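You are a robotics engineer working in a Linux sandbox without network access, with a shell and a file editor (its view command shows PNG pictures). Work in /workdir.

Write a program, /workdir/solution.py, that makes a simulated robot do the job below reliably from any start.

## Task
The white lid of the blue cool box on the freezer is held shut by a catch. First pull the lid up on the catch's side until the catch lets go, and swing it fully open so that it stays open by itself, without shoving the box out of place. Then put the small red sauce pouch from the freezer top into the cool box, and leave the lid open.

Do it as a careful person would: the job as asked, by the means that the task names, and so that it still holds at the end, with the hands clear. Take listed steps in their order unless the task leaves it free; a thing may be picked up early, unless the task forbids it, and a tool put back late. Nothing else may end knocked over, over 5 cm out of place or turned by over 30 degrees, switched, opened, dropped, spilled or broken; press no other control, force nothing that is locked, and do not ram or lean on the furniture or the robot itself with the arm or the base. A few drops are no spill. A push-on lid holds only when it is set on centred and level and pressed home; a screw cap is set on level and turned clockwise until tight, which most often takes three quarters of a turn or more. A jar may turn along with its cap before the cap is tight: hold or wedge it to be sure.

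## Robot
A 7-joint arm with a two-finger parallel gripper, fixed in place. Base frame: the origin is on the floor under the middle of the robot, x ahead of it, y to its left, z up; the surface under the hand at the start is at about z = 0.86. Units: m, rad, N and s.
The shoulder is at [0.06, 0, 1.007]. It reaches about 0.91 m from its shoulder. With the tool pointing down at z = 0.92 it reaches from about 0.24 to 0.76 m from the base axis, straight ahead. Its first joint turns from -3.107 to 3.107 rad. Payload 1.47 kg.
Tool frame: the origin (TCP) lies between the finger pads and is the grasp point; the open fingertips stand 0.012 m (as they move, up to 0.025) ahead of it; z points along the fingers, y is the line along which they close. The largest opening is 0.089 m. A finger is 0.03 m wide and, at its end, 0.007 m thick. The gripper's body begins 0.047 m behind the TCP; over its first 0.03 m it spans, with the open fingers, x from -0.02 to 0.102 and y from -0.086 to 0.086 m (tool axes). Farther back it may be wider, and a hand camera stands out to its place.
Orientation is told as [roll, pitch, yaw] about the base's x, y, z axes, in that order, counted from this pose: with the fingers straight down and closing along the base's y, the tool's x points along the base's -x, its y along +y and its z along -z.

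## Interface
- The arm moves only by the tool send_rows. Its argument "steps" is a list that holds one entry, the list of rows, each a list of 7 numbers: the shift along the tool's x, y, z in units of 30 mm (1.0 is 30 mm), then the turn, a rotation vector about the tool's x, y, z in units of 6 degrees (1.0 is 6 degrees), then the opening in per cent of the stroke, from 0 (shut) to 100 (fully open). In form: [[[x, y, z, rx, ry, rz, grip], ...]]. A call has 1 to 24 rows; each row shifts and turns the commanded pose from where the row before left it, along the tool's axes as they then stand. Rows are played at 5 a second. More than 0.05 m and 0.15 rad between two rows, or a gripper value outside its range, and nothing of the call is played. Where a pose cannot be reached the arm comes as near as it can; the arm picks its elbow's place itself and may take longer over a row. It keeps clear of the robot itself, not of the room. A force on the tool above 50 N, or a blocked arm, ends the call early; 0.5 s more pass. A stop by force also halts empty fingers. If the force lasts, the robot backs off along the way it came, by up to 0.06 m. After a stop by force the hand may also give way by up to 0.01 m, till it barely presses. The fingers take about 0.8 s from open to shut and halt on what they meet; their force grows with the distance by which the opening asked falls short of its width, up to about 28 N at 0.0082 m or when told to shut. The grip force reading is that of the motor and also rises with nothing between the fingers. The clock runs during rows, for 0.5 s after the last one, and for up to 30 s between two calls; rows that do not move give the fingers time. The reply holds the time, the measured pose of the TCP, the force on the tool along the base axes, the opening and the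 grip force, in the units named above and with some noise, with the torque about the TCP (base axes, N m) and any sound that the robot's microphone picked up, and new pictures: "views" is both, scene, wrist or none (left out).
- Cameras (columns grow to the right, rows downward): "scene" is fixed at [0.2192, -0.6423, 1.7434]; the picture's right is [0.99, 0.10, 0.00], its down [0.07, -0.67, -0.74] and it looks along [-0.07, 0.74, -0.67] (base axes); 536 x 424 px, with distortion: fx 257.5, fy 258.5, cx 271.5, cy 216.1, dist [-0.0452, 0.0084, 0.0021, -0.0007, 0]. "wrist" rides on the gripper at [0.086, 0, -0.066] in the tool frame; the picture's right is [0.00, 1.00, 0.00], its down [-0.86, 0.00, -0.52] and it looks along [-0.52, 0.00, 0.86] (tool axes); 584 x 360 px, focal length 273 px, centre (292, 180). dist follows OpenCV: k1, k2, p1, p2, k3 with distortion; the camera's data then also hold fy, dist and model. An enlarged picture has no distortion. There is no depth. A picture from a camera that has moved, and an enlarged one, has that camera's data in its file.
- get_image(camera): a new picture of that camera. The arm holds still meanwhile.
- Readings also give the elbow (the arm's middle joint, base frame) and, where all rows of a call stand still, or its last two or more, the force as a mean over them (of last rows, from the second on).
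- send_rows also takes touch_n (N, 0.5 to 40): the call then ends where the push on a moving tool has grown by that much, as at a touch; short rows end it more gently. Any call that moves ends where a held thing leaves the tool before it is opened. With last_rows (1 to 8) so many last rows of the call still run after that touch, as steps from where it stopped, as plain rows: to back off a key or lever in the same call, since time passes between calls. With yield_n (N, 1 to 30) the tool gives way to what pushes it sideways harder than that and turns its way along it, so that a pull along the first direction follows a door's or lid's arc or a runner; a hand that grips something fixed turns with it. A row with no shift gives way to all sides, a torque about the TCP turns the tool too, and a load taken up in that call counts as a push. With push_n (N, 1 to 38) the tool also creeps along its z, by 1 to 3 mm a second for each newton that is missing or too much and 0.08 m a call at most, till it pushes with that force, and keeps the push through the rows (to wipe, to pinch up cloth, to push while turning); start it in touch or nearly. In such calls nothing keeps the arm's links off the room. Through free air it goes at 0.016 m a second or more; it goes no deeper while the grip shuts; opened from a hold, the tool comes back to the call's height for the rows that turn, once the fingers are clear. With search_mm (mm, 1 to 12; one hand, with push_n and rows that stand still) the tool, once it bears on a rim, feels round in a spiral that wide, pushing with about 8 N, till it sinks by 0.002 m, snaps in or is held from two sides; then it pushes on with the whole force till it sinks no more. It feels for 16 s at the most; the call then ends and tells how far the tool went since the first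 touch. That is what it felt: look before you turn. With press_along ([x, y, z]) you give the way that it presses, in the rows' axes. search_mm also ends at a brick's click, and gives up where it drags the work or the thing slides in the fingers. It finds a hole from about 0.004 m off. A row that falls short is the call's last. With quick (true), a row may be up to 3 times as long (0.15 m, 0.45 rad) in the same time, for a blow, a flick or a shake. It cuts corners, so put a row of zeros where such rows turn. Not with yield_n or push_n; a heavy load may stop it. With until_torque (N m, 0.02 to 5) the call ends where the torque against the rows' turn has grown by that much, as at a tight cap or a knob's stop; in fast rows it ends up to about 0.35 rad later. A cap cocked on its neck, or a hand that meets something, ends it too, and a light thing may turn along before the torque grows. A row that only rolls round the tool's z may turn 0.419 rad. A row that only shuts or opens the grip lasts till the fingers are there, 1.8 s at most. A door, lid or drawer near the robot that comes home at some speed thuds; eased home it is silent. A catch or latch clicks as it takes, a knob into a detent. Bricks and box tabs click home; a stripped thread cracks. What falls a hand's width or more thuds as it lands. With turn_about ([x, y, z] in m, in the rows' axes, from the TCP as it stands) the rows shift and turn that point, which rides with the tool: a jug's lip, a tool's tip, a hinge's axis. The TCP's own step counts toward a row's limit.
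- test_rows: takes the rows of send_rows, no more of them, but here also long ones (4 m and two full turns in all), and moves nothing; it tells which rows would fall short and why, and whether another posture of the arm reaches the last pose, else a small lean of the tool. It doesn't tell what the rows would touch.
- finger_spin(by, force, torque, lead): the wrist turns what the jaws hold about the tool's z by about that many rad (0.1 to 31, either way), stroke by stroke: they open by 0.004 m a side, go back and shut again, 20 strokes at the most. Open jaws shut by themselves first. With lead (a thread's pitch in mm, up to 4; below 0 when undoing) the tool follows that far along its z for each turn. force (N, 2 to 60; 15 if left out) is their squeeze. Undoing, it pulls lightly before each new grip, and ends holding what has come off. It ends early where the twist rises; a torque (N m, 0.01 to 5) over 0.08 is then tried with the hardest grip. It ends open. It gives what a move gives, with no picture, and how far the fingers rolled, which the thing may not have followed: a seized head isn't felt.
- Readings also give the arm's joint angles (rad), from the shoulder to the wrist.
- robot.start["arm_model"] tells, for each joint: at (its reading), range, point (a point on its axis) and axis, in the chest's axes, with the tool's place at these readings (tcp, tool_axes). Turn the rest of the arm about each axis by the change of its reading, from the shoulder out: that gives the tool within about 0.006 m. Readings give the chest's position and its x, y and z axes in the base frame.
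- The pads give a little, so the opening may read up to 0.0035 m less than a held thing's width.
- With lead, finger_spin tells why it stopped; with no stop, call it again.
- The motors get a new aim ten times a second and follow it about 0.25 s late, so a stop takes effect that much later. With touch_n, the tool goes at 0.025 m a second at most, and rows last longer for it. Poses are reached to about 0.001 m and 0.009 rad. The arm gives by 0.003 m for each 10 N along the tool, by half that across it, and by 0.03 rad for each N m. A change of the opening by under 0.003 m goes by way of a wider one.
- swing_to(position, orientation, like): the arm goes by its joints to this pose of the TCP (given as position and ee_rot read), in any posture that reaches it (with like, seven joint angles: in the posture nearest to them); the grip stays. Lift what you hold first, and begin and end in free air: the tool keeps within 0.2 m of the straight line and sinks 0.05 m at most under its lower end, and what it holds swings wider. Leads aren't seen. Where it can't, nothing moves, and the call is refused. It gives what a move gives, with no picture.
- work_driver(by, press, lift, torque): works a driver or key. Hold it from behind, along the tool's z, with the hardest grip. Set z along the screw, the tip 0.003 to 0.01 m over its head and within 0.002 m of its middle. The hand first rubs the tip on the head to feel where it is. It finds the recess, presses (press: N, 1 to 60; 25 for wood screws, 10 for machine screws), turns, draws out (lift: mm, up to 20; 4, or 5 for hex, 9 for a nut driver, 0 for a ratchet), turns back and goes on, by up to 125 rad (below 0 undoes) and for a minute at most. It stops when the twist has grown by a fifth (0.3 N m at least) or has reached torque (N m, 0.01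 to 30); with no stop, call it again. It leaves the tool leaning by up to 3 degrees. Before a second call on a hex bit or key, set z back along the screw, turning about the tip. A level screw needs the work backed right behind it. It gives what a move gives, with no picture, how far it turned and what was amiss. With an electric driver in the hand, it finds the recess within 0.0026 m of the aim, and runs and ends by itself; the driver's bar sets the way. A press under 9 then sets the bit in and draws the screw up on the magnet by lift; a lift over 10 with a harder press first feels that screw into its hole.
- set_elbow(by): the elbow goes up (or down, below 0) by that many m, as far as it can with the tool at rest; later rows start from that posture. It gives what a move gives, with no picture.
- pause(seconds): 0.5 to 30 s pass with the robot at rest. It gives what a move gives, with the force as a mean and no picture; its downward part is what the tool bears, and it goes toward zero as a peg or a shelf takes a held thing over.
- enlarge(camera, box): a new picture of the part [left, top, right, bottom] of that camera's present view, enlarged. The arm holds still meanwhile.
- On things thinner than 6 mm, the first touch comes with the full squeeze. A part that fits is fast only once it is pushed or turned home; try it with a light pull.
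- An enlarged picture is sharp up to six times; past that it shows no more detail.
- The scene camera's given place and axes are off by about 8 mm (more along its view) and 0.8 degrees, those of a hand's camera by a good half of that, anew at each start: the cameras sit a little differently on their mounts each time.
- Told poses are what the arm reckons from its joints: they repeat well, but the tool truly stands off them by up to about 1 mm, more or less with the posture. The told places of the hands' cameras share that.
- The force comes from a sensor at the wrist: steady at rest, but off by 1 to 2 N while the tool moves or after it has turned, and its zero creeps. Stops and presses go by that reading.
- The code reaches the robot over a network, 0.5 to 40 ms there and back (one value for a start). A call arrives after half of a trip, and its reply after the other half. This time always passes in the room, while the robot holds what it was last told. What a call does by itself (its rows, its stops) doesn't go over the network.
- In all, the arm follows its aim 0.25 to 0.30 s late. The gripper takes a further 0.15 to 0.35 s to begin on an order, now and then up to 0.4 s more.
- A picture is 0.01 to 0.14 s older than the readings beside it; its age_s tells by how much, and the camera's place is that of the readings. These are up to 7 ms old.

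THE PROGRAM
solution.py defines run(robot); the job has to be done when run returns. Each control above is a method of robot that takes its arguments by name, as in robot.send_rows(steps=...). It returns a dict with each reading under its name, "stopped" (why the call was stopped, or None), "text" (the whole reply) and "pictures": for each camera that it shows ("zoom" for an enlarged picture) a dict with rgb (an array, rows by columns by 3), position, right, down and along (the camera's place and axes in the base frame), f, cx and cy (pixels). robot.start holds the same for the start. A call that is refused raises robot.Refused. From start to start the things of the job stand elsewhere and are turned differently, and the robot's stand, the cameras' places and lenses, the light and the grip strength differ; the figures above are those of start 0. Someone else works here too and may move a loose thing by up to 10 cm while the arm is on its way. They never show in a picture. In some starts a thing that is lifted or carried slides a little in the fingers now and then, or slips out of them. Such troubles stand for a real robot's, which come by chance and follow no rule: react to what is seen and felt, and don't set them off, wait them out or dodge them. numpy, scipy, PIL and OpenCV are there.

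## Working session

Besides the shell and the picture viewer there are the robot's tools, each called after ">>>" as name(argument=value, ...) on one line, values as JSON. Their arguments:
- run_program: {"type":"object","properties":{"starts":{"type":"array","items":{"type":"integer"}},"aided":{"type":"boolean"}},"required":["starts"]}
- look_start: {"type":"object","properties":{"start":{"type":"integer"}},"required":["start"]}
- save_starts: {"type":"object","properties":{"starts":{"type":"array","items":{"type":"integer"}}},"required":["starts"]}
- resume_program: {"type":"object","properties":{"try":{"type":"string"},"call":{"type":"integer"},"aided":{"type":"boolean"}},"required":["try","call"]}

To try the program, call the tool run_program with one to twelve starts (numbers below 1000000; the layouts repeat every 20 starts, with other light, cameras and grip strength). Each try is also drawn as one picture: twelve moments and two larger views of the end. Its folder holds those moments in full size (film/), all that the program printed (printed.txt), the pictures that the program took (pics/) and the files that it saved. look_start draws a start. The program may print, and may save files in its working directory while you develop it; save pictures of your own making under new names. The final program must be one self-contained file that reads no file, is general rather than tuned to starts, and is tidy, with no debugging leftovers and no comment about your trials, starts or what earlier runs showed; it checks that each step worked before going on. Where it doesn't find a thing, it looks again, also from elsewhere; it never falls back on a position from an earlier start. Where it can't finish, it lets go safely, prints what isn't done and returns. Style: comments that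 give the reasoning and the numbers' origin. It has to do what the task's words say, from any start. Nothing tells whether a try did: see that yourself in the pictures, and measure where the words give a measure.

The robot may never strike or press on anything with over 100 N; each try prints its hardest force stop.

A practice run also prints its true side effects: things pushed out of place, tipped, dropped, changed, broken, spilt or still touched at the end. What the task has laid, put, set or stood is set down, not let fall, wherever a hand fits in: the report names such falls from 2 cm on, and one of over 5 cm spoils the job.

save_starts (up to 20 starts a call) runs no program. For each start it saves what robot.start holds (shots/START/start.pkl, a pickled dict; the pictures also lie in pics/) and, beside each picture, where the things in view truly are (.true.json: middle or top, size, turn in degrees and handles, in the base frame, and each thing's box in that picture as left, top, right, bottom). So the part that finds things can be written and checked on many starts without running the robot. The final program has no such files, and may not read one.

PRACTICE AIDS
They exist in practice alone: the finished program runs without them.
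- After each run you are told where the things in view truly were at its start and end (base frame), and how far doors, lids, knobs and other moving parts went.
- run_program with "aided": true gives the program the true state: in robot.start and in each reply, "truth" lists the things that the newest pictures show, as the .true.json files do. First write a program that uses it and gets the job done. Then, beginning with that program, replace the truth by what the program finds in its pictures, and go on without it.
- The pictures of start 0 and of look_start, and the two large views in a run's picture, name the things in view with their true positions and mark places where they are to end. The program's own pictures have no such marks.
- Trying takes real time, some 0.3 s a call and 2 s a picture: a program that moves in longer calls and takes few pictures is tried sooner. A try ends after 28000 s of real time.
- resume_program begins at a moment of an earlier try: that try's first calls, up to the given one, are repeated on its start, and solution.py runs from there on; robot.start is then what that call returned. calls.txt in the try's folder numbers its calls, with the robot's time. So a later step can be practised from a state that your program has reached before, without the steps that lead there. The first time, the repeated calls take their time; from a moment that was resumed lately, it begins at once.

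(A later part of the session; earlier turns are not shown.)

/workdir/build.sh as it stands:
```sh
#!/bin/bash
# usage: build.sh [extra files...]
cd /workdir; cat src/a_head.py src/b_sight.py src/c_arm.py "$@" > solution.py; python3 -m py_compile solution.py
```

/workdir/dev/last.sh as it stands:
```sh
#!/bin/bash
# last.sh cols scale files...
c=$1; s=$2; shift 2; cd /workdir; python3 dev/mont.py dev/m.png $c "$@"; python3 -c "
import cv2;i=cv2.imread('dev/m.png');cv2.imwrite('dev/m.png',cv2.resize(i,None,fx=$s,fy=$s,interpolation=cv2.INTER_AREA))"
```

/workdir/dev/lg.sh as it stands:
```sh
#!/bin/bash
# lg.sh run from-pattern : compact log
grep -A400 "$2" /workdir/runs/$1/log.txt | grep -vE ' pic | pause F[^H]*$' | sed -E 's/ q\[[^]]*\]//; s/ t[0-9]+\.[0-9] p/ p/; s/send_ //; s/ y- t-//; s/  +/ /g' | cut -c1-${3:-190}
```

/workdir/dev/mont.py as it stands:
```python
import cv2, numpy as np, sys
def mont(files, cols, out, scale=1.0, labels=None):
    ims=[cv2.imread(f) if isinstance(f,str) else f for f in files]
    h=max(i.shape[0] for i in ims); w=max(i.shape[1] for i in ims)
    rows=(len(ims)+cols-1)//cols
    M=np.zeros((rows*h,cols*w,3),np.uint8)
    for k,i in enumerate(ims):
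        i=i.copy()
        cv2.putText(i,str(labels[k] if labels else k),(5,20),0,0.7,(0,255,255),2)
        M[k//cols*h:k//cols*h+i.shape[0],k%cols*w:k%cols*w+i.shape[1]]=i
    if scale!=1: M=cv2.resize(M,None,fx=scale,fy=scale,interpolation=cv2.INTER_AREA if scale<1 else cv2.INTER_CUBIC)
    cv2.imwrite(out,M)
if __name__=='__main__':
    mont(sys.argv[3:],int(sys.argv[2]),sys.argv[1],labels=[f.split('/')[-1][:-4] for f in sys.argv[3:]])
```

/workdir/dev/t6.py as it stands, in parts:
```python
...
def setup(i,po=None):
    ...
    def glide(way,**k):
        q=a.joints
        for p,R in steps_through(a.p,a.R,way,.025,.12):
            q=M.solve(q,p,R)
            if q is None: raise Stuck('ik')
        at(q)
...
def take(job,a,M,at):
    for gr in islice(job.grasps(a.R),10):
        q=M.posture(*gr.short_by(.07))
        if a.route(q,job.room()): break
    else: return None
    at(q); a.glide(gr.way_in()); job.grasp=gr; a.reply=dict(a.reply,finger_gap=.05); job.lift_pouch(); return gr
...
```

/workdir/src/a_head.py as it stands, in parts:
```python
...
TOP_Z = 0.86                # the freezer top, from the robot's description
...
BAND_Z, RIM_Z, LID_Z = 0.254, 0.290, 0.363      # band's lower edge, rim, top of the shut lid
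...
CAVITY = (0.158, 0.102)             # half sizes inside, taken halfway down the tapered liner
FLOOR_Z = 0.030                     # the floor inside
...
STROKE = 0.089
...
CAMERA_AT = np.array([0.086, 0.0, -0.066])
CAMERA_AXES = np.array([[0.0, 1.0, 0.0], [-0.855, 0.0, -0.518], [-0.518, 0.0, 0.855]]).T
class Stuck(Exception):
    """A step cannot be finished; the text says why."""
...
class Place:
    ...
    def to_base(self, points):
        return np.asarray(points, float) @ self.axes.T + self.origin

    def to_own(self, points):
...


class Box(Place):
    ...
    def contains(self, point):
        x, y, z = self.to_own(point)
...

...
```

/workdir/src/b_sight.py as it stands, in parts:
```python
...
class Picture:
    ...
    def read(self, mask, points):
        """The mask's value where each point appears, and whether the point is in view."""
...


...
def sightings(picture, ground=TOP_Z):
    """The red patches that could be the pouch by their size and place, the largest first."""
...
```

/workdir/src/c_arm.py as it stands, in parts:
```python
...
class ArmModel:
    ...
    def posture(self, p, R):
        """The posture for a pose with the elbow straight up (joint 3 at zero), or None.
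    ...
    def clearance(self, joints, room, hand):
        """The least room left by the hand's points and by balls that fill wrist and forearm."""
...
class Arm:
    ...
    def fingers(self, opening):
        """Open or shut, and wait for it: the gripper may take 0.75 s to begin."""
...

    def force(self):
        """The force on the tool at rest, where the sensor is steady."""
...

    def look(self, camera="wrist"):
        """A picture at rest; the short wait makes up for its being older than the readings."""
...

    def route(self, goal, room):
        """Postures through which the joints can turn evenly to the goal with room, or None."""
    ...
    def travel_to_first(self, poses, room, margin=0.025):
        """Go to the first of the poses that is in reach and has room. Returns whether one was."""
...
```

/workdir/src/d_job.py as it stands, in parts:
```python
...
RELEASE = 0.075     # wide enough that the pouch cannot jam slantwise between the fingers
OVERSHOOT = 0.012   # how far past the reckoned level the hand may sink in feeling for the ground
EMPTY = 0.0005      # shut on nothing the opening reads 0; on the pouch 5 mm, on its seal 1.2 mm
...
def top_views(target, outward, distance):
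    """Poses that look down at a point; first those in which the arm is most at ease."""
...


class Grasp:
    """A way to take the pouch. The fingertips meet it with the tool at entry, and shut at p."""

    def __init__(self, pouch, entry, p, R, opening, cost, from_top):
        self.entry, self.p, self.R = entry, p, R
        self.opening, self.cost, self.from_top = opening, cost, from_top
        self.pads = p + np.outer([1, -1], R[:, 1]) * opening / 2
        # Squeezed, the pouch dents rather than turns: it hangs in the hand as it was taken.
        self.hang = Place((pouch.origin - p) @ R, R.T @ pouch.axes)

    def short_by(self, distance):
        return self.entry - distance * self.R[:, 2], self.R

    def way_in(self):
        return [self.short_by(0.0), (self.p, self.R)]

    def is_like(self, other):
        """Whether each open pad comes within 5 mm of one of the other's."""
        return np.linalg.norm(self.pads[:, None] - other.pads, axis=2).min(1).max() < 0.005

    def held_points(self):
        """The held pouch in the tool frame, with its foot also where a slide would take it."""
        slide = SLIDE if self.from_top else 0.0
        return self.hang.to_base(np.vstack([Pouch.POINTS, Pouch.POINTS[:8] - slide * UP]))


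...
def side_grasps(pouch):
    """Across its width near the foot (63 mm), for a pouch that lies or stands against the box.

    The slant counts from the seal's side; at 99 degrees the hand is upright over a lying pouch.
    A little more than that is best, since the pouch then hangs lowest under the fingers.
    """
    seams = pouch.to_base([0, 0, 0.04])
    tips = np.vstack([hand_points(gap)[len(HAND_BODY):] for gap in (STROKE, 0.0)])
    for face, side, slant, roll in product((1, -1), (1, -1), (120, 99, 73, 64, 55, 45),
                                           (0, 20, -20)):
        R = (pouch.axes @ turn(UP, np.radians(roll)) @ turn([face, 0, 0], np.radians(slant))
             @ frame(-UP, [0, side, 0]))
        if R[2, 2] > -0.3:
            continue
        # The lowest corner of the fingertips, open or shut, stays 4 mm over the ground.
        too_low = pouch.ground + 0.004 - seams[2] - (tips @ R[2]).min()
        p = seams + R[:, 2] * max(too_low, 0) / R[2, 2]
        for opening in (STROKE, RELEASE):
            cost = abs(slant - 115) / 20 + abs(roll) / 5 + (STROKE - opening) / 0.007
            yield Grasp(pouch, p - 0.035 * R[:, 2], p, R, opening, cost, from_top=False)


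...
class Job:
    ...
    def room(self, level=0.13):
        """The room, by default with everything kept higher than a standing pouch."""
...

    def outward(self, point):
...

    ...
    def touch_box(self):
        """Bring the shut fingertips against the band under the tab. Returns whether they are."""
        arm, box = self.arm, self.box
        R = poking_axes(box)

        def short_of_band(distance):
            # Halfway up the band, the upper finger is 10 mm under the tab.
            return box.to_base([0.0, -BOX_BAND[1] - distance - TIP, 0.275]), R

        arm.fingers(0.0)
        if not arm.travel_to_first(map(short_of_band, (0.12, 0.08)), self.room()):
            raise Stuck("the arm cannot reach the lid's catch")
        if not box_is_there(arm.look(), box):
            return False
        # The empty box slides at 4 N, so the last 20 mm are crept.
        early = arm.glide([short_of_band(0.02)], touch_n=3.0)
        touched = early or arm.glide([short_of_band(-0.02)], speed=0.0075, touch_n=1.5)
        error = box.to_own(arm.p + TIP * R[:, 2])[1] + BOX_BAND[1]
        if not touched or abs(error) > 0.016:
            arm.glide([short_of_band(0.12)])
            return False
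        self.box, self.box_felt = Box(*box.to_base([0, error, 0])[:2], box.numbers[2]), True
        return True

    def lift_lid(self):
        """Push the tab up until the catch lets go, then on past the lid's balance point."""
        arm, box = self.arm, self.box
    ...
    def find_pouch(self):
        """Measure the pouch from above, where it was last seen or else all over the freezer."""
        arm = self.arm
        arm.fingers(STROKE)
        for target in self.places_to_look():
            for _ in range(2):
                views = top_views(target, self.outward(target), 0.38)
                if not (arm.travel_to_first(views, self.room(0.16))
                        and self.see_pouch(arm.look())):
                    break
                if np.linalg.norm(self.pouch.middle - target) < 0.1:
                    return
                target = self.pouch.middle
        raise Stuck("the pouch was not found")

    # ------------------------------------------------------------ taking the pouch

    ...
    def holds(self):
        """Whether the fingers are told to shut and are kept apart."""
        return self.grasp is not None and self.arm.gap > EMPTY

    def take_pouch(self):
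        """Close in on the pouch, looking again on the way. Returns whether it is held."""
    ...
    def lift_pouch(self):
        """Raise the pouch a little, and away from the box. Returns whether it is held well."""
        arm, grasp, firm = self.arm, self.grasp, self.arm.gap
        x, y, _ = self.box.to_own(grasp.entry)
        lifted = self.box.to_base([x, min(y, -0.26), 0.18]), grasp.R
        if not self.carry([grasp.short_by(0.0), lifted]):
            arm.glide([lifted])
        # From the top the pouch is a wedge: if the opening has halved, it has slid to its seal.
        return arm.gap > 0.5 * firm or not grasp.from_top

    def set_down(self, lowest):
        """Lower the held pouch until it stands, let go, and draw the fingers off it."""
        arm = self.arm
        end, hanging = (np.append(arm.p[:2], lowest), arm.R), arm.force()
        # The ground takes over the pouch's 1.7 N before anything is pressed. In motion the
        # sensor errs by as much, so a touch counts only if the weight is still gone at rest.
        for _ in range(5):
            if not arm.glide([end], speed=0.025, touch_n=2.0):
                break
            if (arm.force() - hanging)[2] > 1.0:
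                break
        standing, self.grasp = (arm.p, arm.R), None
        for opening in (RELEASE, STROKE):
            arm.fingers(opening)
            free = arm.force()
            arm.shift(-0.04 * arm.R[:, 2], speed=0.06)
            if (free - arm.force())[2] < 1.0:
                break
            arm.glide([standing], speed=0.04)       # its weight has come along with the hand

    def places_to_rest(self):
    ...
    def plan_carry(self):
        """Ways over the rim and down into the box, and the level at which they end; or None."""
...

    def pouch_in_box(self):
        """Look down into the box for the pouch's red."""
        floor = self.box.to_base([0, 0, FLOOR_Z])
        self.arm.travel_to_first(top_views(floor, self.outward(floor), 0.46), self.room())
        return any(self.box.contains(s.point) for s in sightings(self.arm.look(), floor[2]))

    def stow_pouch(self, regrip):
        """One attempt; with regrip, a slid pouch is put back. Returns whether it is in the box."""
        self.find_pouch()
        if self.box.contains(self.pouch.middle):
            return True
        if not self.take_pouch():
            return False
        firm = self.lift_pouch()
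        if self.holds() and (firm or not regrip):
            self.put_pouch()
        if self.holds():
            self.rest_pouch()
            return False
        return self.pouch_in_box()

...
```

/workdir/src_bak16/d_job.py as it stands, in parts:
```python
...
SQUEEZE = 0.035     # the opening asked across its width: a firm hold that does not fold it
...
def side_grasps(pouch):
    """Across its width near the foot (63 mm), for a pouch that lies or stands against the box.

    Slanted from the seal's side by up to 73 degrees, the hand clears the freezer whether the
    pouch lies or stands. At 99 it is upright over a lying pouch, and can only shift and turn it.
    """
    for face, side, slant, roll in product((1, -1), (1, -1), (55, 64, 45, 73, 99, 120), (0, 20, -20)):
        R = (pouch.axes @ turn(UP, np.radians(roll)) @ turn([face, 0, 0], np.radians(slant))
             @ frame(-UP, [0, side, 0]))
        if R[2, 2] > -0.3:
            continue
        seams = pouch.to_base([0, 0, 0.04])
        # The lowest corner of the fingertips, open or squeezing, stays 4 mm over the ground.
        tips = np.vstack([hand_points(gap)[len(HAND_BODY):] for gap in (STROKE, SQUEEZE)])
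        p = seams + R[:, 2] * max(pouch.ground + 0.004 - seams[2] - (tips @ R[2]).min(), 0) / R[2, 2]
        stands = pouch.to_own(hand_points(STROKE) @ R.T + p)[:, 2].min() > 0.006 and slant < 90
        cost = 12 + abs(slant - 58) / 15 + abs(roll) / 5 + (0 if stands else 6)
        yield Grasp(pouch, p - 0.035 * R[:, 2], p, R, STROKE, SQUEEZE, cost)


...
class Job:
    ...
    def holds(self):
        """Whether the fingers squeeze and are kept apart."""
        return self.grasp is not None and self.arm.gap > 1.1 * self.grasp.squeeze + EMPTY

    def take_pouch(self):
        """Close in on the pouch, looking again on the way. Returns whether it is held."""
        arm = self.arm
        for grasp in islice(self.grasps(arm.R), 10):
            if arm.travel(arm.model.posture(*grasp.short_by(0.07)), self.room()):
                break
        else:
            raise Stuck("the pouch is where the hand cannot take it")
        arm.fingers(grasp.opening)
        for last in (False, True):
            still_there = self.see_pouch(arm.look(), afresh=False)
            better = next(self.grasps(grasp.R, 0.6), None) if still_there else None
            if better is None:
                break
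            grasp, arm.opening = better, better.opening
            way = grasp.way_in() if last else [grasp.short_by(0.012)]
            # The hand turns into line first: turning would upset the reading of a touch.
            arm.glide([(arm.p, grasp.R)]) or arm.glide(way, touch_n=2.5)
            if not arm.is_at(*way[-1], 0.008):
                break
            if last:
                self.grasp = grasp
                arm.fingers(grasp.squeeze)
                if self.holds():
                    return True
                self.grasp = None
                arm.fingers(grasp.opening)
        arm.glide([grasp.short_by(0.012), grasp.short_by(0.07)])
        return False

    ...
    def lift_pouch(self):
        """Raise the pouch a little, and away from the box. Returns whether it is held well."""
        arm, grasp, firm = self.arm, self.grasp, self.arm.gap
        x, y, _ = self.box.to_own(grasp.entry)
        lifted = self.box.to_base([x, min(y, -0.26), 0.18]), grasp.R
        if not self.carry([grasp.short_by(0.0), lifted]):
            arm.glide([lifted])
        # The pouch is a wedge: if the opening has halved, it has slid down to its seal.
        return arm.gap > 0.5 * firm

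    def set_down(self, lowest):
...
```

>>> run_program(starts=[62,71,70,74,65,55], aided=true)

```text
start 62: the program ran to its end; ended at 168 s after 110 calls; force stops 0; side effects: none; picture: runs/020_start62/film.png
truly, at the start (base frame, m): cool box lid middle [0.518, -0.127, 1.187], turned to -0.0 degrees (shut 0.0, open 105.0); small chilli sauce pouch middle [0.3, -0.424, 0.92], turned 171.0 degrees; cool box middle [0.52, -0.127, 1.005], turned -45.0 degrees; cool box handle middle [0.613, -0.029, 1.085], turned to -96.0 degrees (shut -96.0, open 96.0)
truly, at the end (base frame, m): cool box lid middle [0.658, 0.014, 1.268], turned to 105.0 degrees (shut 0.0, open 105.0); small chilli sauce pouch middle [0.5, -0.1, 0.901]; cool box middle [0.519, -0.128, 1.005], turned -45.0 degrees
truly, parts that move: cool box lid turns from 0 (shut) to 105 (open) degrees: -0 at the start, -0 to 105 on the way, 105 at the end; cool box handle turns from -96 (shut) to 96 (open) degrees: -96 at the start, -96 to -96 on the way, -96 at the end; left carton flap turns from 0 (shut) to 190 (open) degrees: 234.1 at the start, 234.1 to 234.1 on the way, 234.1 at the end; left freezer lid turns from 0 (shut) to 56 (open) degrees: -0 at the start, -0 to -0 on the way, -0 at the end

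start 71: the program ran to its end; ended at 213 s after 142 calls; force stops 0; side effects: none; picture: runs/020_start71/film.png
truly, at the start (base frame, m): cool box lid middle [0.506, 0.277, 1.187], turned to -0.0 degrees (shut 0.0, open 105.0); small chilli sauce pouch middle [0.378, -0.218, 0.92], turned 174.0 degrees; cool box middle [0.508, 0.278, 1.005], turned 0.0 degrees
truly, at the end (base frame, m): cool box lid middle [0.505, 0.475, 1.268], turned to 105.0 degrees (shut 0.0, open 105.0); small chilli sauce pouch middle [0.481, 0.286, 0.901]; cool box middle [0.508, 0.277, 1.005], turned 0.0 degrees
truly, parts that move: cool box lid turns from 0 (shut) to 105 (open) degrees: -0 at the start, -0 to 105 on the way, 105 at the end; cool box handle turns from -96 (shut) to 96 (open) degrees: -96 at the start, -96 to -96 on the way, -96 at the end; left freezer lid turns from 0 (shut) to 56 (open) degrees: -0 at the start, -0 to -0 on the way, -0 at the end

start 70: the program ran to its end; ended at 292 s after 200 calls; force stops 0; side effects: chilli pouch was dropped, not set down; small chilli sauce pouch was let fall 29 cm into its place; picture: runs/020_start70/film.png
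truly, at the start (base frame, m): cool box lid middle [0.456, 0.277, 1.187], turned to -0.0 degrees (shut 0.0, open 105.0); small chilli sauce pouch middle [0.474, -0.259, 0.92], turned -60.0 degrees; cool box middle [0.458, 0.278, 1.005], turned 0.0 degrees
truly, at the end (base frame, m): cool box lid middle [0.455, 0.475, 1.268], turned to 105.0 degrees (shut 0.0, open 105.0); small chilli sauce pouch middle [0.496, 0.263, 0.902]; cool box middle [0.458, 0.277, 1.005], turned 0.0 degrees; salad mayo pouch middle [1.015, 0.154, 1.374], turned -76.0 degrees; left freezer lid middle [0.864, 0.047, 0.827], turned to -0.0 degrees (shut 0.0, open 56.0); salad mayo pouch middle [1.053, 0.073, 1.374], turned -76.0 degrees
truly, parts that move: cool box lid turns from 0 (shut) to 105 (open) degrees: -0 at the start, -0 to 105 on the way, 105 at the end; cool box handle turns from -96 (shut) to 96 (open) degrees: -96 at the start, -96 to -96 on the way, -96 at the end; left carton flap turns from 0 (shut) to 190 (open) degrees: 234.1 at the start, 234.1 to 234.1 on the way, 234.1 at the end; front carton flap turns from 0 (shut) to 190 (open) degrees: 255.9 at the start, 255.9 to 255.9 on the way, 255.9 at the end; left freezer lid turns from 0 (shut) to 56 (open) degrees: -0 at the start, -0 to -0 on the way, -0 at the end
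not done: the pouch was not found

start 74: the program ran to its end; ended at 388 s after 265 calls; force stops 0; side effects: none; picture: runs/020_start74/film.png
truly, at the start (base frame, m): cool box lid middle [0.506, 0.277, 1.187], turned to -0.0 degrees (shut 0.0, open 105.0); small chilli sauce pouch middle [0.582, -0.164, 0.92], turned -127.0 degrees; cool box middle [0.508, 0.278, 1.005], turned 0.0 degrees
truly, at the end (base frame, m): cool box lid middle [0.505, 0.475, 1.268], turned to 105.0 degrees (shut 0.0, open 105.0); small chilli sauce pouch middle [0.508, 0.274, 0.902]; cool box middle [0.508, 0.277, 1.005], turned 0.0 degrees
truly, parts that move: cool box lid turns from 0 (shut) to 105 (open) degrees: -0 at the start, -0 to 105 on the way, 105 at the end; cool box handle turns from -96 (shut) to 96 (open) degrees: -96 at the start, -96 to -96 on the way, -96 at the end; left carton flap turns from 0 (shut) to 190 (open) degrees: 234.1 at the start, 234.1 to 234.1 on the way, 234.1 at the end; left freezer lid turns from 0 (shut) to 56 (open) degrees: -0 at the start, -0 to -0 on the way, -0 at the end

start 65: the program ran to its end; ended at 205 s after 138 calls; force stops 0; side effects: none; picture: runs/020_start65/film.png
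truly, at the start (base frame, m): cool box lid middle [0.456, 0.427, 1.187], turned to -0.0 degrees (shut 0.0, open 105.0); small chilli sauce pouch middle [0.511, 0.252, 0.92], turned 4.0 degrees; cool box middle [0.458, 0.428, 1.005], turned 0.0 degrees
truly, at the end (base frame, m): cool box lid middle [0.455, 0.625, 1.268], turned to 105.0 degrees (shut 0.0, open 105.0); cool box middle [0.458, 0.427, 1.005], turned 0.0 degrees; salad mayo pouch middle [1.015, 0.304, 1.374], turned -76.0 degrees; left freezer lid middle [0.864, 0.197, 0.827], turned to -0.0 degrees (shut 0.0, open 56.0); salad mayo pouch middle [1.053, 0.223, 1.374], turned -76.0 degrees
truly, parts that move: cool box lid turns from 0 (shut) to 105 (open) degrees: -0 at the start, -0 to 105 on the way, 105 at the end; left freezer lid turns from 0 (shut) to 56 (open) degrees: -0 at the start, -0 to -0 on the way, -0 at the end; left chest thermostat dial turns from 0 (shut) to 180 (open) degrees: 90 at the start, 90 to 90 on the way, 90 at the end; cool box handle turns from -96 (shut) to 96 (open) degrees: -96 at the start, -96 to -96 on the way, -96 at the end; left carton flap turns from 0 (shut) to 190 (open) degrees: 234.1 at the start, 234.1 to 234.1 on the way, 234.1 at the end
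not done: the pouch was not found

start 55: the program ran to its end; ended at 311 s after 224 calls; force stops 0; side effects: none; picture: runs/020_start55/film.png
truly, at the start (base frame, m): cool box lid middle [0.233, 0.553, 1.187], turned to -0.0 degrees (shut 0.0, open 105.0); small chilli sauce pouch middle [0.572, 0.145, 0.92], turned 152.0 degrees; cool box middle [0.233, 0.555, 1.005], turned 45.0 degrees
truly, at the end (base frame, m): cool box lid middle [0.092, 0.693, 1.268], turned to 105.0 degrees (shut 0.0, open 105.0); small chilli sauce pouch middle [0.216, 0.515, 0.947]; cool box middle [0.234, 0.555, 1.005], turned 45.0 degrees
truly, parts that move: cool box lid turns from 0 (shut) to 105 (open) degrees: -0 at the start, -0 to 105 on the way, 105 at the end; cool box handle turns from -96 (shut) to 96 (open) degrees: -96 at the start, -96 to -96 on the way, -96 at the end; left carton flap turns from 0 (shut) to 190 (open) degrees: 234.1 at the start, 234.1 to 234.1 on the way, 234.1 at the end; front carton flap turns from 0 (shut) to 190 (open) degrees: 255.9 at the start, 255.9 to 255.9 on the way, 255.9 at the end
```

```bash
cd /workdir && python3 dev/sum.py 020 | cut -c1-700; echo; dev/lg.sh 020_start70 'TOPPLED 9' 170 | grep -vE 'swing|rim_shows|fit_box|box_is|study|open_lid|stow|places' | head -60
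```

```text
020_start55 touch lift find take raise! pouch=F find take raise pouch=F find take raise pouch=F find take raise pouch=F find take raise! set put pouch=F find | #50 hand[-4, 0, 22]; #52 STOP stopped in row 1: the held thing left the tool; the commande; #81 hand[-2, 0, 22]; #114 hand[-4, -1, 22]; #148 hand[-5, -1, 23]; #182 hand[-4, -1, 22]; #183 hand[-2, -1, 74]; #184 hand[-22, 6, 68]; #187 hand[-14, 0, 69]; #189 hand[-14, 1, 69]; #191 pouch->[0.215 0.516 0.947] t-
020_start62 touch lift find take raise pouch=F find take raise set put pouch=T | #11 REFUSED it found no way there; nothing moved; #54 hand[-3, 0, 22]; #87 hand[-22, -1, 29]; #92 hand[-25, 3, 33]; #94 hand[-26, 1, 33]
020_start65 touch lift find take raise pouch=F find take raise set put pouch=F | #50 hand[-1, 9, 27]; #52 hand[0, -2, 34]; #90 hand[16, -1, 12]; #92 hand[19, 1, 17]; #95 hand[19, -1, 17]; #97 hand[20, -1, 18]
020_start70 touch lift find take raise pouch=F find take raise pouch=F find take raise pouch=F find take raise set put pouch=F | #50 hand[-1, -1, 21]; #85 hand[1, 2, 23]; #87 hand[2, -4, 23]; #121 hand[1, 1, 22]; #155 hand[-20, 1, 34]; #156 hand[-18, -4, 38]; #160 hand[-15, -1, 42]; #162 hand[-19, 4, 40]; #164 pouch->[0.445 0.289 0.923] t-; #166 pouch->[0.448 0.299 0.956] t-; #168 pouch->[0.461 0.302 1.282] t-; #169 pouch->[0.48  0.329 1.244] t-; #170 pouch->[0.501 0.335 1.202] t-; #173 pouch->[0.497 0.341 1.208] t-; #174 pouch->[0.488 0.186 1.203] t-; #175 pouch->[0.496 0.263 0.902] t-
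020_start71 touch lift find take raise pouch=F find take raise pouch=F find take raise set put pouch=T | #10 REFUSED it found no way there; nothing moved; #52 hand[0, 0, 21]; #85 hand[0, 0, 22]; #119 hand[-23, -1, 29]; #121 hand[-21, 0, 35]; #124 hand[-20, 0, 35]; #126 hand[-20, -1, 36]
020_start74 touch lift find take raise pouch=F find take raise! pouch=F find take raise! pouch=F find take raise! pouch=F find take raise! pouch=F find take raise pouch=F find take raise set put pouch=T | #51 hand[-2, 1, 22]; #84 hand[1, 1, 22]; #85 STOP stopped in row 4: the held thing left the tool; the commande; #86 STOP stopped in row 1: the held thing left the tool; the commande; #115 hand[1, 1, 22]; #116 STOP stopped in row 5: the held thing left the tool; the commande; #146 hand[2, 1, 22]; #147 STOP stopped in row 5: the held thing left the tool; the commande; #177 hand[2, 0, 22]; #178 STOP stopped in row 4: the held thing left the tool; the commande; #208 hand[3, 0, 23]; #243 hand[17

>> TOPPLED 9
>> pouch_in_box (0.1s) False
 #131 p[0.509 0.314 1.246] F[0.6, -0.9, -0.6] gap 0.0883 pouch [0.338, 0.044, 0.873]
>> fit_pouch (0.1s) [0.337 0.045] 210.3 err [-1. 1.] LYING miss [[-6, -3]]
 #138 p[ 0.462 -0.078 1.299] F[1.4, -0.5, 0.1] gap 0.0883 pouch [0.338, 0.044, 0.873]
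>> fit_pouch (0.1s) [0.336 0.041] 209.2 err [-2. -3.] LYING miss [[-8, -3]]
>> find_pouch (0.1s) None
 #146 p[0.403 0.002 0.992] F[-0.2, 1.1, 0.3] gap 0.0883 pouch [0.338, 0.044, 0.873]
>> fit_pouch (0.1s) [0.337 0.043] 210.1 err [-1. -1.] LYING miss [[-9, -3], [-8, -3]]
 #149 p[0.403 0.002 0.992] F[-0.1, 0.7, 0.2] gap 0.0883 pouch [0.338, 0.044, 0.873]
 #150 p[0.379 0.013 0.94 ] F[-0.3, 0.0, 0.1] gap 0.0883 pouch [0.338, 0.044, 0.873]
>> fit_pouch (0.1s) [0.337 0.043] 210.4 err [-1. -1.] LYING miss [[-9, -3], [-8, -3], [-7, -2]]
 #153 p[0.379 0.013 0.94 ] F[-0.1, 0.1, 0.1] gap 0.0883 pouch [0.338, 0.044, 0.873]
 #154 p[0.359 0.021 0.899] F[0.1, -0.2, -0.2] gap 0.0883 pouch [0.338, 0.044, 0.873]
 #155 p[0.359 0.022 0.9 ] F[-1.9, -1.2, 5.0] gap 0.0076 pouch [0.336, 0.045, 0.878] INHAND [-20. 1. 34.]
>> take_pouch (0.4s) True
 #156 p[0.374 0.015 1.04 ] F[0.3, -0.3, -2.3] gap 0.0071 pouch [0.355, 0.039, 1.011] INHAND [-18. -4. 38.]
>> carry (0.0s) True
>> lift_pouch (0.0s) True
>> plan_carry (3.6s) 
 #157 p[0.444 0.279 1.321] F[0.5, -1.1, -1.9] gap 0.0056 pouch [0.438, 0.292, 1.28] INHAND [-16. -1. 41.]
>> carry (0.0s) True
>> fit_rim (0.0s) [0.456 0.276] 0.6 ERR [-2.1 -1.1 0.6] moved 0.004
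 #160 p[0.444 0.279 1.051] F[0.4, -1.0, -2.6] gap 0.0043 pouch [0.432, 0.287, 1.009] INHAND [-15. -1. 42.]
>> carry (0.0s) True
 #162 p[0.444 0.278 0.956] F[0.6, -0.1, 0.0] gap 0.0024 pouch [0.425, 0.284, 0.916] INHAND [-19. 4. 40.] STOP stopped in row 20: the force on the tool changed by as much 
 #164 p[0.444 0.278 0.956] F[0.3, -0.1, -1.4] gap 0.0748 pouch [0.445, 0.289, 0.923]
 #166 p[0.444 0.279 0.997] F[0.4, -0.3, -1.6] gap 0.0743 pouch [0.448, 0.299, 0.956]
>> set_down (0.0s) None
 #168 p[0.445 0.279 1.321] F[0.8, -0.4, -1.1] gap 0.0743 pouch [0.461, 0.302, 1.282]
>> put_pouch (3.7s) None
>> pouch_in_box (0.1s) False
 #173 p[0.509 0.314 1.246] F[0.8, -0.7, -1.8] gap 0.0883 pouch [0.497, 0.341, 1.208]
 #180 p[ 0.462 -0.077 1.298] F[1.2, -0.7, 0.2] gap 0.0883 pouch [0.496, 0.263, 0.902]
>> fit_pouch (0.1s) [0.467 0.25 ] 78.2 err [-29. -13.] miss [[-8, 1]]
>> fit_pouch (0.1s) NONE n=1
```

```bash
cd /workdir && dev/lg.sh 020_start65 'take_pouch' 170 | grep -vE 'swing|rim_shows|fit_box|box_is|study|open_lid|stow|places' | head -60; ls runs/020_start65/pics | grep png | tail -14 | tr '\n' ' ';  ls runs/020_start70/pics | grep png | tail -16 | tr '\n' ' '
```

```text
>> take_pouch (0.4s) True
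 #51 p[0.516 0.169 1.039] F[0.1, 0.1, -1.5] gap 0.0056 pouch [0.515, 0.179, 1.01] INHAND [ 0. 7. 30.]
>> carry (0.0s) True
>> lift_pouch (0.0s) True
 #52 p[0.433 0.081 1.03 ] F[-1.9, -0.1, 0.1] gap 0.0048 pouch [0.42, 0.104, 1.008] INHAND [-0. -2. 34.]
 #53 p[0.429 0.077 1.029] F[-2.2, -0.4, 0.0] gap 0.0048 pouch [0.416, 0.101, 1.008] INHAND [ 0. -2. 34.]
 #54 p[0.429 0.078 1.03 ] F[-2.3, -0.2, 1.6] gap 0.0888 pouch [0.424, 0.059, 0.875]
 #55 p[0.429 0.078 1.08 ] F[-2.1, -0.1, 1.6] gap 0.0888 pouch [0.424, 0.059, 0.875]
>> TOPPLED 9
>> pouch_in_box (0.2s) False
 #66 p[0.288 0.47 1.206] F[-0.3, -0.8, 1.0] gap 0.0888 pouch [0.424, 0.059, 0.875]
>> fit_pouch (0.1s) [0.42 0.06] 209.3 err [-4. 1.] LYING miss [[-1, 0]]
 #73 p[0.42 0.041 1.262] F[0.7, -1.4, 1.4] gap 0.0888 pouch [0.424, 0.059, 0.875]
>> fit_pouch (0.1s) [0.42 0.059] 28.6 err [-4. -0.] LYING miss [[-3, -2]]
>> find_pouch (0.1s) None
 #81 p[0.437 0.028 0.988] F[-0.5, 0.3, 0.2] gap 0.0888 pouch [0.424, 0.059, 0.875]
>> fit_pouch (0.1s) [0.421 0.059] 28.5 err [-3. -0.] LYING miss [[-4, -2], [-8, -3]]
 #84 p[0.437 0.028 0.988] F[-0.6, 0.3, 0.1] gap 0.0888 pouch [0.424, 0.059, 0.875]
 #85 p[0.426 0.05 0.936] F[-0.1, 0.1, -0.1] gap 0.0888 pouch [0.424, 0.059, 0.875]
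>> fit_pouch (0.1s) [0.422 0.059] 28.3 err [-2. -0.] LYING miss [[-5, -2], [-8, -3], [-8, -3]]
 #88 p[0.426 0.05 0.936] F[0.1, -0.1, 0.1] gap 0.0888 pouch [0.424, 0.059, 0.875]
 #89 p[0.416 0.068 0.894] F[0.1, 0.1, -0.1] gap 0.0888 pouch [0.424, 0.059, 0.875]
 #90 p[0.419 0.067 0.898] F[0.7, -1.3, 8.6] gap 0.0099 pouch [0.424, 0.059, 0.88] INHAND [16. -1. 12.]
>> take_pouch (0.4s) True
 #91 p[0.424 0.055 1.04 ] F[0.0, 0.3, -2.0] gap 0.0084 pouch [0.429, 0.047, 1.018] INHAND [18. -1. 15.]
>> carry (0.0s) True
>> lift_pouch (0.0s) True
>> plan_carry (1.5s) 
 #92 p[0.446 0.439 1.321] F[0.7, -0.5, -1.1] gap 0.0076 pouch [0.466, 0.433, 1.307] INHAND [19. 1. 17.]
>> carry (0.0s) True
>> fit_rim (0.0s) [0.456 0.427] 0.3 ERR [-1.5 -0.5 0.3] moved 0.004
 #95 p[0.446 0.439 1.051] F[1.2, 0.2, -2.3] gap 0.0076 pouch [0.46, 0.426, 1.034] INHAND [19. -1. 17.]
>> carry (0.0s) True
 #97 p[0.446 0.439 0.953] F[-0.4, 0.0, -1.4] gap 0.0076 pouch [0.461, 0.426, 0.935] INHAND [20. -1. 18.]
 #98 p[0.446 0.439 0.953] F[-0.3, 0.0, 0.3] gap 0.0752 pouch [0.474, 0.413, 0.904]
 #100 p[0.446 0.439 0.993] F[0.1, -0.1, 0.0] gap 0.0752 pouch [0.474, 0.413, 0.904]
>> set_down (0.0s) None
 #102 p[0.446 0.439 1.32 ] F[-0.1, -0.6, 0.7] gap 0.0752 pouch [0.474, 0.413, 0.904]
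>> put_pouch (1.6s) None
>> pouch_in_box (0.1s) False
 #114 p[0.511 0.263 1.207] F[0.0, -0.2, 0.4] gap 0.0888 pouch [0.474, 0.413, 0.904]
 #122 p[0.42 0.04 1.261] F[0.3, -1.9, 1.8] gap 0.0888 pouch [0.474, 0.413, 0.904]
058_wrist.png 081_wrist.png 089_wrist.png 096_wrist.png 102_wrist.png 106_wrist.png 115_wrist.png 138_wrist.png 147_wrist.png 153_wrist.png 154_scene.png 157_wrist.png 160_wrist.png 165_wrist.png 139_wrist.png 144_wrist.png 157_wrist.png 165_wrist.png 172_wrist.png 177_wrist.png 182_wrist.png 190_wrist.png 204_wrist.png 212_wrist.png 219_wrist.png 220_scene.png 224_wrist.png 228_wrist.png 231_wrist.png 235_wrist.png 
```

```bash
cd /workdir && ls runs/020_start55/pics | grep png | tail -8 | tr '\n' ' '; sed -n '/#158 /,/#168 /p' runs/020_start70/log.txt | cut -c1-120; dev/last.sh 3 0.8 runs/020_start65/pics/{115,138,153}_wrist.png runs/020_start70/pics/{190,204,219}_wrist.png $(ls runs/020_start55/pics/*wrist.png | tail -5 | head -3)
```

```text
210_wrist.png 218_wrist.png 232_wrist.png 241_wrist.png 247_wrist.png 248_scene.png 251_wrist.png 258_wrist.png  #158 pause F[0.88, -0.99, -2.02] pouch [0.439, 0.292, 1.279] y- t-
 #159 pic wrist pouch [0.439, 0.292, 1.279] y- t-
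>> fit_rim (0.0s) [0.456 0.276] 0.6 ERR [-2.1 -1.1  0.6] moved 0.004
 #160 send_ t238.7 p[0.444 0.279 1.051] F[0.4, -1.0, -2.6] gap 0.0043 q[0.3, -0.0, 0.3, 1.8, 0.0, 1.3, 1.1] pouch [0.432
>> carry (0.0s) True
 #161 pause F[0.32, -0.83, -2.05] pouch [0.431, 0.287, 1.008] y- t-
 #162 send_ t244.6 p[0.444 0.278 0.956] F[0.6, -0.1, 0.0] gap 0.0024 q[0.3, 0.0, 0.3, 2.0, -0.0, 1.1, 1.1] pouch [0.425,
 #163 pause F[0.36, -0.14, -0.56] pouch [0.423, 0.286, 0.916] y- t-
 #164 send_ t247.8 p[0.444 0.278 0.956] F[0.3, -0.1, -1.4] gap 0.0748 q[0.3, 0.0, 0.3, 2.0, -0.0, 1.1, 1.2] pouch [0.445
 #165 pause F[0.31, -0.43, -1.51] pouch [0.445, 0.289, 0.923] y- t-
 #166 send_ t250.3 p[0.444 0.279 0.997] F[0.4, -0.3, -1.6] gap 0.0743 q[0.3, -0.0, 0.3, 2.0, 0.0, 1.2, 1.1] pouch [0.448
 #167 pause F[0.47, -0.29, -1.89] pouch [0.45, 0.3, 0.953] y- t-
>> set_down (0.0s) None
 #168 send_ t255.8 p[0.445 0.279 1.321] F[0.8, -0.4, -1.1] gap 0.0743 q[0.4, 0.2, 0.4, 0.7, -0.1, 2.0, 1.2] pouch [0.461
```

View /workdir/dev/m.png

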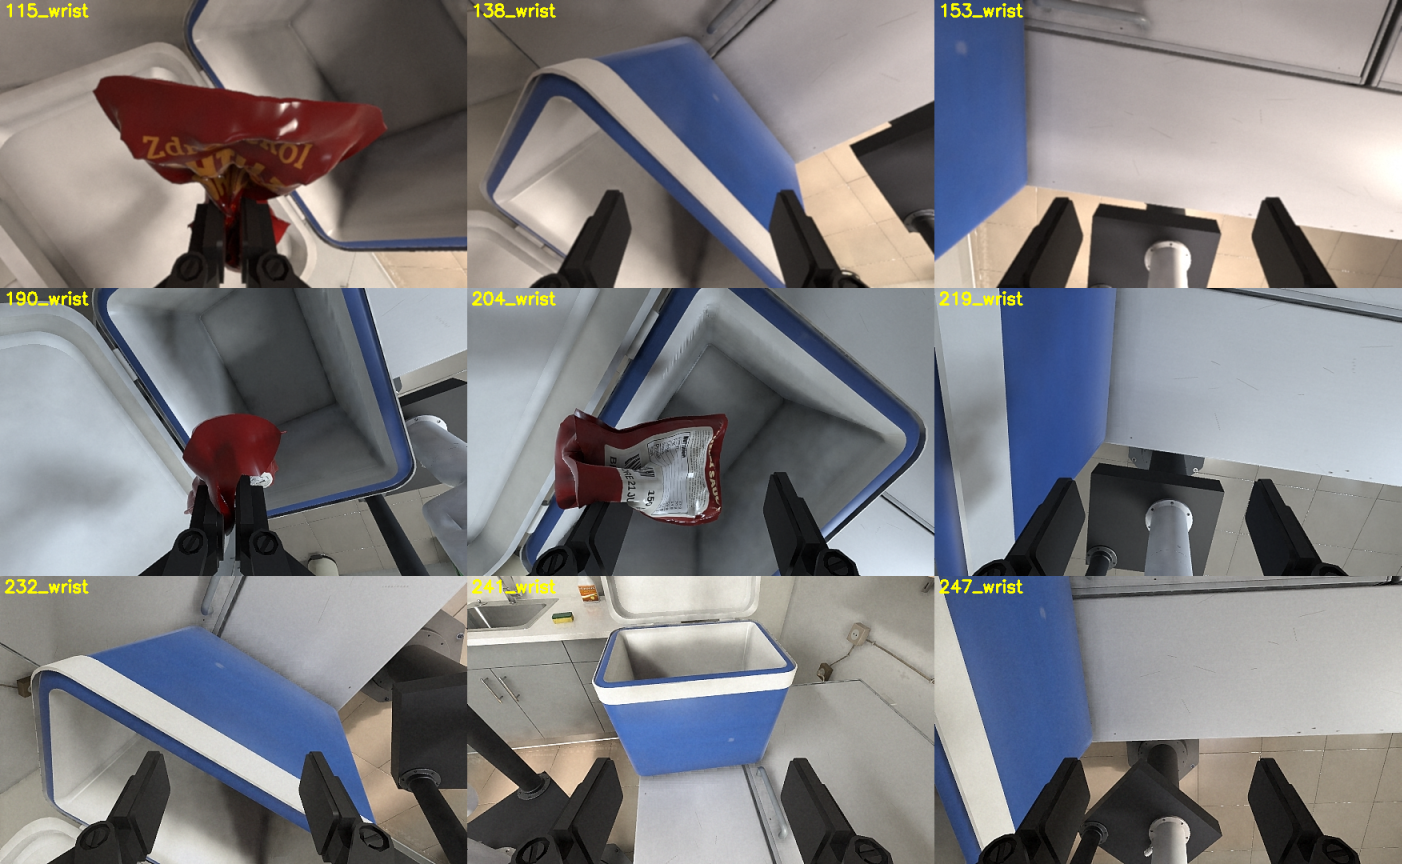

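```bash
cd /workdir && python3 - <<'E'
import glob,re,numpy as np
out=[]
for d in sorted(glob.glob('runs/01[3-9]_*')+glob.glob('runs/020_*')):
    try: L=open(d+'/log.txt').read().splitlines()
    except: continue
    for i,l in enumerate(L):
        if l.startswith('>> set_down'):
            j=i-1; P=[]
            while not L[j].startswith('>>'):
                m=re.search(r'pause F\[(.*?)\]',L[j])
                if m: P.append(eval(m[1])[2])
                j-=1
            P=P[::-1]
            if len(P)>=3: out.append((round(P[-1]-P[0],2),round(P[-2]-P[-1],2),len(P),d[5:]))
a=np.array([o[:2] for o in out]); print(len(a)); print(np.sort(a[:,0])); print(np.sort(a[:,1])); print(sorted(out)[:6])
E
```

```text
68
[-4.11  0.16  0.73  0.82  0.83  0.98  1.1   1.11  1.15  1.2   1.21  1.22
  1.23  1.24  1.24  1.25  1.27  1.28  1.29  1.29  1.3   1.3   1.31  1.33
  1.36  1.39  1.4   1.4   1.41  1.41  1.42  1.43  1.43  1.47  1.47  1.5
  1.52  1.57  1.6   1.6   1.6   1.67  1.67  1.7   1.73  1.73  1.73  1.84
  1.85  1.85  1.87  1.88  1.89  1.91  1.92  1.93  1.93  2.    2.02  2.02
  2.03  2.09  2.09  2.17  2.22  2.47  2.48  5.5 ]
[-0.24 -0.22 -0.19 -0.11 -0.1  -0.1  -0.08 -0.08 -0.06 -0.05 -0.04 -0.03
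 -0.02 -0.02 -0.02 -0.01 -0.01  0.    0.    0.    0.    0.01  0.02  0.02
  0.02  0.03  0.04  0.04  0.05  0.05  0.06  0.06  0.06  0.06  0.07  0.08
  0.08  0.08  0.09  0.09  0.1   0.11  0.11  0.11  0.11  0.12  0.12  0.12
  0.13  0.14  0.14  0.16  0.19  0.2   0.21  0.21  0.22  0.23  0.23  0.26
  0.27  0.31  0.32  0.38  0.42  0.46  0.49  0.5 ]
[(-4.11, 0.06, 8, '019_start74'), (0.16, 0.38, 4, '020_start70'), (0.73, -0.06, 4, '017_start62'), (0.82, 0.32, 4, '014_start60'), (0.83, 0.42, 4, '019_start62'), (0.98, 0.11, 4, '013_start48')]
```

```bash
cd /workdir && python3 - <<'E'
s=open('src/d_job.py').read()
def rep(a,b):
    global s
    assert s.count(a)==1,(s.count(a),a)
    s=s.replace(a,b)
rep('''OVERSHOOT = 0.012 ''','''SQUEEZE = 0.025     # the opening asked across its width; any less folds it round a finger
OVERSHOOT = 0.012 ''')
rep('''        self.pads = p + ''','''        self.squeeze = 0.0 if from_top else SQUEEZE
        self.pads = p + ''')
rep("for gap in (STROKE, 0.0)])","for gap in (STROKE, SQUEEZE)])")
rep("fingertips, open or shut, stays","fingertips, open or squeezing, stays")
rep('''        """Whether the fingers are told to shut and are kept apart."""
        return self.grasp is not None and self.arm.gap > EMPTY
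''','''        """Whether the fingers squeeze and are kept apart."""
        return self.grasp is not None and self.arm.gap > self.grasp.squeeze + EMPTY
''')
rep('''                arm.fingers(0.0)
                if self.holds():''','''                arm.fingers(grasp.squeeze)
                if self.holds():''')
rep('''        # From the top the pouch is a wedge: if the opening has halved, it has slid to its seal.
        return arm.gap > 0.5 * firm or not grasp.from_top
''','''        # The pouch is a wedge: if the opening has halved, it has slid down to its seal.
        return arm.gap > 0.5 * firm
''')
rep('''            if (free - arm.force())[2] < 1.0:
                break
            arm.glide([standing], speed=0.04)       # its weight has come along with the hand
''','''            now = arm.force()
            if (free - now)[2] < 1.0 and (now - hanging)[2] > 0.5:
                break
            arm.glide([standing], speed=0.04)       # its weight has come along with the hand
''')
rep('''class Grasp:''','''def views_into(box, outward):
    """Poses that look at the open box's floor so steeply that the walls hide next to nothing."""
    for distance in (0.46, 0.41, 0.36):
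        for p, R in top_views(box.to_base([0, 0, FLOOR_Z]), outward, distance):
            along = R @ CAMERA_AXES[:, 2] @ box.axes
            at_rim = np.abs(along[:2] / along[2]) * (RIM_Z - FLOOR_Z)
            if (at_rim < 0.6 * np.array(CAVITY)).all():
                yield p, R


class Grasp:''')
a=s.index('    def pouch_in_box(self):')
b=s.index('        if not self.take_pouch():')
s=s[:a]+'''    def pouch_in_box(self):
        """Look down into the box for the pouch's red, if need be a second time from elsewhere."""
        arm, box = self.arm, self.box
        views = views_into(box, self.outward(box.origin))
        for _ in range(2):
            if arm.travel_to_first(views, self.room()) and any(
                    box.contains(s.point) for s in sightings(arm.look(), TOP_Z + FLOOR_Z)):
                return True
        return False

    def stow_pouch(self, regrip):
        """One attempt; with regrip, a slid pouch is put back. Returns whether it is in the box."""
        if not self.find_pouch() or self.box.contains(self.pouch.middle):
            if self.pouch_in_box():
                return True
            raise Stuck("the pouch was not found")
'''+s[b:]
rep('''        """Measure the pouch from above, where it was last seen or else all over the freezer."""''',
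'''        """Measure it from above, where last seen or else all over. Returns whether it is found."""''')
rep('''                    return
                target = self.pouch.middle
        raise Stuck("the pouch was not found")
''','''                    return True
                target = self.pouch.middle
        return False
''')
open('src/d_job.py','w').write(s)
E
./build.sh src/d_job.py
cat > dev/t16.py <<'E'
exec(open('dev/t6.py').read().split("\nif __name__")[0])
for i in range(20):
    job,a,M,at=setup(i); gr=take(job,a,M,at); w=job.plan_carry(); box=job.box
    if w: a.glide(w[0])
    a.opening=RELEASE; out=[]
    for p,R in views_into(box,job.outward(box.origin)):
        g=M.posture(p,R)
        if g is not None and M.clearance(g,job.room(),a.hand)>.025 and a.route(g,job.room()):
            out.append((box.to_own(p+R@CAMERA_AT).round(2).tolist(),round(M.clearance(g,job.room(),a.hand),3)))
    print(i,bool(w),len(out),out[:2])
E
python3 dev/t16.py | sed 's/np.float64//g'
```

```text
0 True 5 [([0.11, 0.07, 0.47], (0.064)), ([-0.03, -0.02, 0.49], (0.073))]
1 True 5 [([0.11, 0.06, 0.47], (0.065)), ([-0.03, -0.02, 0.49], (0.073))]
2 True 5 [([0.11, 0.06, 0.47], (0.065)), ([-0.03, -0.01, 0.49], (0.073))]
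3 True 5 [([0.11, 0.07, 0.47], (0.061)), ([-0.02, -0.02, 0.49], (0.073))]
4 True 4 [([-0.03, -0.02, 0.49], (0.073)), ([0.1, 0.06, 0.42], (0.032))]
5 False 3 [([-0.02, -0.02, 0.49], (0.072)), ([0.08, 0.08, 0.42], (0.032))]
6 True 5 [([0.11, 0.06, 0.47], (0.068)), ([-0.03, -0.01, 0.49], (0.073))]
7 True 5 [([0.11, 0.06, 0.47], (0.068)), ([-0.03, -0.01, 0.49], (0.073))]
8 True 5 [([0.11, 0.06, 0.47], (0.065)), ([-0.03, -0.02, 0.49], (0.072))]
9 True 5 [([0.11, 0.07, 0.47], (0.064)), ([-0.03, -0.02, 0.49], (0.073))]
10 True 5 [([0.11, 0.07, 0.47], (0.061)), ([-0.02, -0.02, 0.49], (0.073))]
11 True 5 [([0.11, 0.07, 0.47], (0.064)), ([-0.03, -0.02, 0.49], (0.073))]
12 True 3 [([-0.02, -0.02, 0.49], (0.072)), ([0.09, 0.07, 0.42], (0.032))]
13 True 5 [([0.11, 0.07, 0.47], (0.061)), ([-0.02, -0.02, 0.49], (0.073))]
14 True 5 [([0.11, 0.07, 0.47], (0.064)), ([-0.03, -0.02, 0.49], (0.073))]
15 True 4 [([-0.03, -0.01, 0.49], (0.072)), ([0.1, 0.05, 0.42], (0.034))]
16 True 3 [([-0.02, -0.02, 0.49], (0.072)), ([0.09, 0.07, 0.42], (0.032))]
17 True 4 [([-0.03, -0.02, 0.49], (0.073)), ([0.1, 0.06, 0.42], (0.032))]
18 True 5 [([0.11, 0.07, 0.47], (0.064)), ([-0.03, -0.02, 0.49], (0.073))]
19 True 4 [([-0.03, -0.01, 0.49], (0.073)), ([0.11, 0.04, 0.42], (0.036))]
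```

```bash
cd /workdir && grep -E -B2 -A3 "held thing" runs/020_start74/log.txt | grep -vE 'swing|pause|>> (carry|stow)' | sed -E 's/ q\[[^]]*\]//; s/ y- t-//' | cut -c1-200; grep -E -B4 -A2 "held thing" runs/020_start55/log.txt | sed -E 's/ q\[[^]]*\]//; s/ y- t-//' | cut -c1-200; grep -l "held thing" runs/*/log.txt
```

```text
 #84 send_ t129.1 p[ 0.436 -0.024  0.943] F[0.3, -0.1, 0.2] gap 0.0081 pouch [0.437, -0.024, 0.921] INHAND [ 1.  1. 22.]
>> take_pouch (0.4s) True
 #85 send_ t131.0 p[ 0.436 -0.023  1.041] F[0.2, 0.3, 0.0] gap 0.0000 pouch [0.431, -0.033, 0.92] STOP stopped in row 4: the held thing left the tool; the commande
 #86 send_ t131.7 p[ 0.436 -0.023  1.041] F[0.0, 0.2, 0.2] gap 0.0000 pouch [0.431, -0.033, 0.92] STOP stopped in row 1: the held thing left the tool; the commande
>> lift_pouch (0.0s) False
--
 #115 send_ t170.4 p[ 0.43  -0.034  0.943] F[0.2, 0.0, 0.2] gap 0.0084 pouch [0.431, -0.034, 0.921] INHAND [ 1.  1. 22.]
>> take_pouch (0.4s) True
 #116 send_ t172.4 p[ 0.43  -0.034  1.041] F[-0.1, 0.0, -0.3] gap 0.0000 pouch [0.426, -0.037, 0.92] STOP stopped in row 5: the held thing left the tool; the commande
 #117 send_ t173.2 p[ 0.43  -0.034  1.04 ] F[0.0, -0.2, -0.1] gap 0.0000 pouch [0.426, -0.037, 0.92]
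>> lift_pouch (0.0s) False
--
 #146 send_ t210.3 p[ 0.423 -0.038  0.943] F[0.3, 0.1, -0.2] gap 0.0084 pouch [0.426, -0.038, 0.921] INHAND [ 2.  1. 22.]
>> take_pouch (0.4s) True
 #147 send_ t212.3 p[ 0.423 -0.038  1.04 ] F[-0.1, 0.1, -0.4] gap 0.0000 pouch [0.421, -0.044, 0.92] STOP stopped in row 5: the held thing left the tool; the commande
 #148 send_ t213.1 p[ 0.423 -0.038  1.04 ] F[0.0, 0.0, -0.2] gap 0.0000 pouch [0.421, -0.044, 0.92]
>> lift_pouch (0.0s) False
--
 #177 send_ t253.0 p[ 0.419 -0.044  0.943] F[0.2, -0.2, 0.1] gap 0.0081 pouch [0.421, -0.044, 0.921] INHAND [ 2.  0. 22.]
>> take_pouch (0.4s) True
 #178 send_ t254.8 p[ 0.418 -0.044  1.04 ] F[0.1, 0.0, -0.2] gap 0.0000 pouch [0.416, -0.049, 0.92] STOP stopped in row 4: the held thing left the tool; the commande
 #179 send_ t255.6 p[ 0.418 -0.044  1.04 ] F[0.3, 0.2, 0.0] gap 0.0000 pouch [0.416, -0.049, 0.92]
>> lift_pouch (0.0s) False
 #50 send_ t78.8 p[0.574 0.143 0.943] F[-0.7, 0.0, -0.1] gap 0.0060 pouch [0.571, 0.144, 0.921] INHAND [-4.  0. 22.]
>> take_pouch (0.4s) True
 #51 send_ t80.4 p[0.575 0.142 1.04 ] F[0.2, 0.2, -0.2] gap 0.0000 pouch [0.568, 0.144, 0.92]
>> carry (0.0s) False
 #52 send_ t81.0 p[0.575 0.142 1.04 ] F[-0.2, 0.0, 0.1] gap 0.0000 pouch [0.568, 0.144, 0.92] STOP stopped in row 1: the held thing left the tool; the commande
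>> lift_pouch (0.0s) False
 #53 swing t82.5 p[0.354 0.432 1.207] F[-0.5, 0.3, -0.1] gap 0.0000 pouch [0.568, 0.144, 0.92]
runs/014_start24/log.txt
runs/014_start61/log.txt
runs/016_start74/log.txt
runs/020_start55/log.txt
runs/020_start74/log.txt
```

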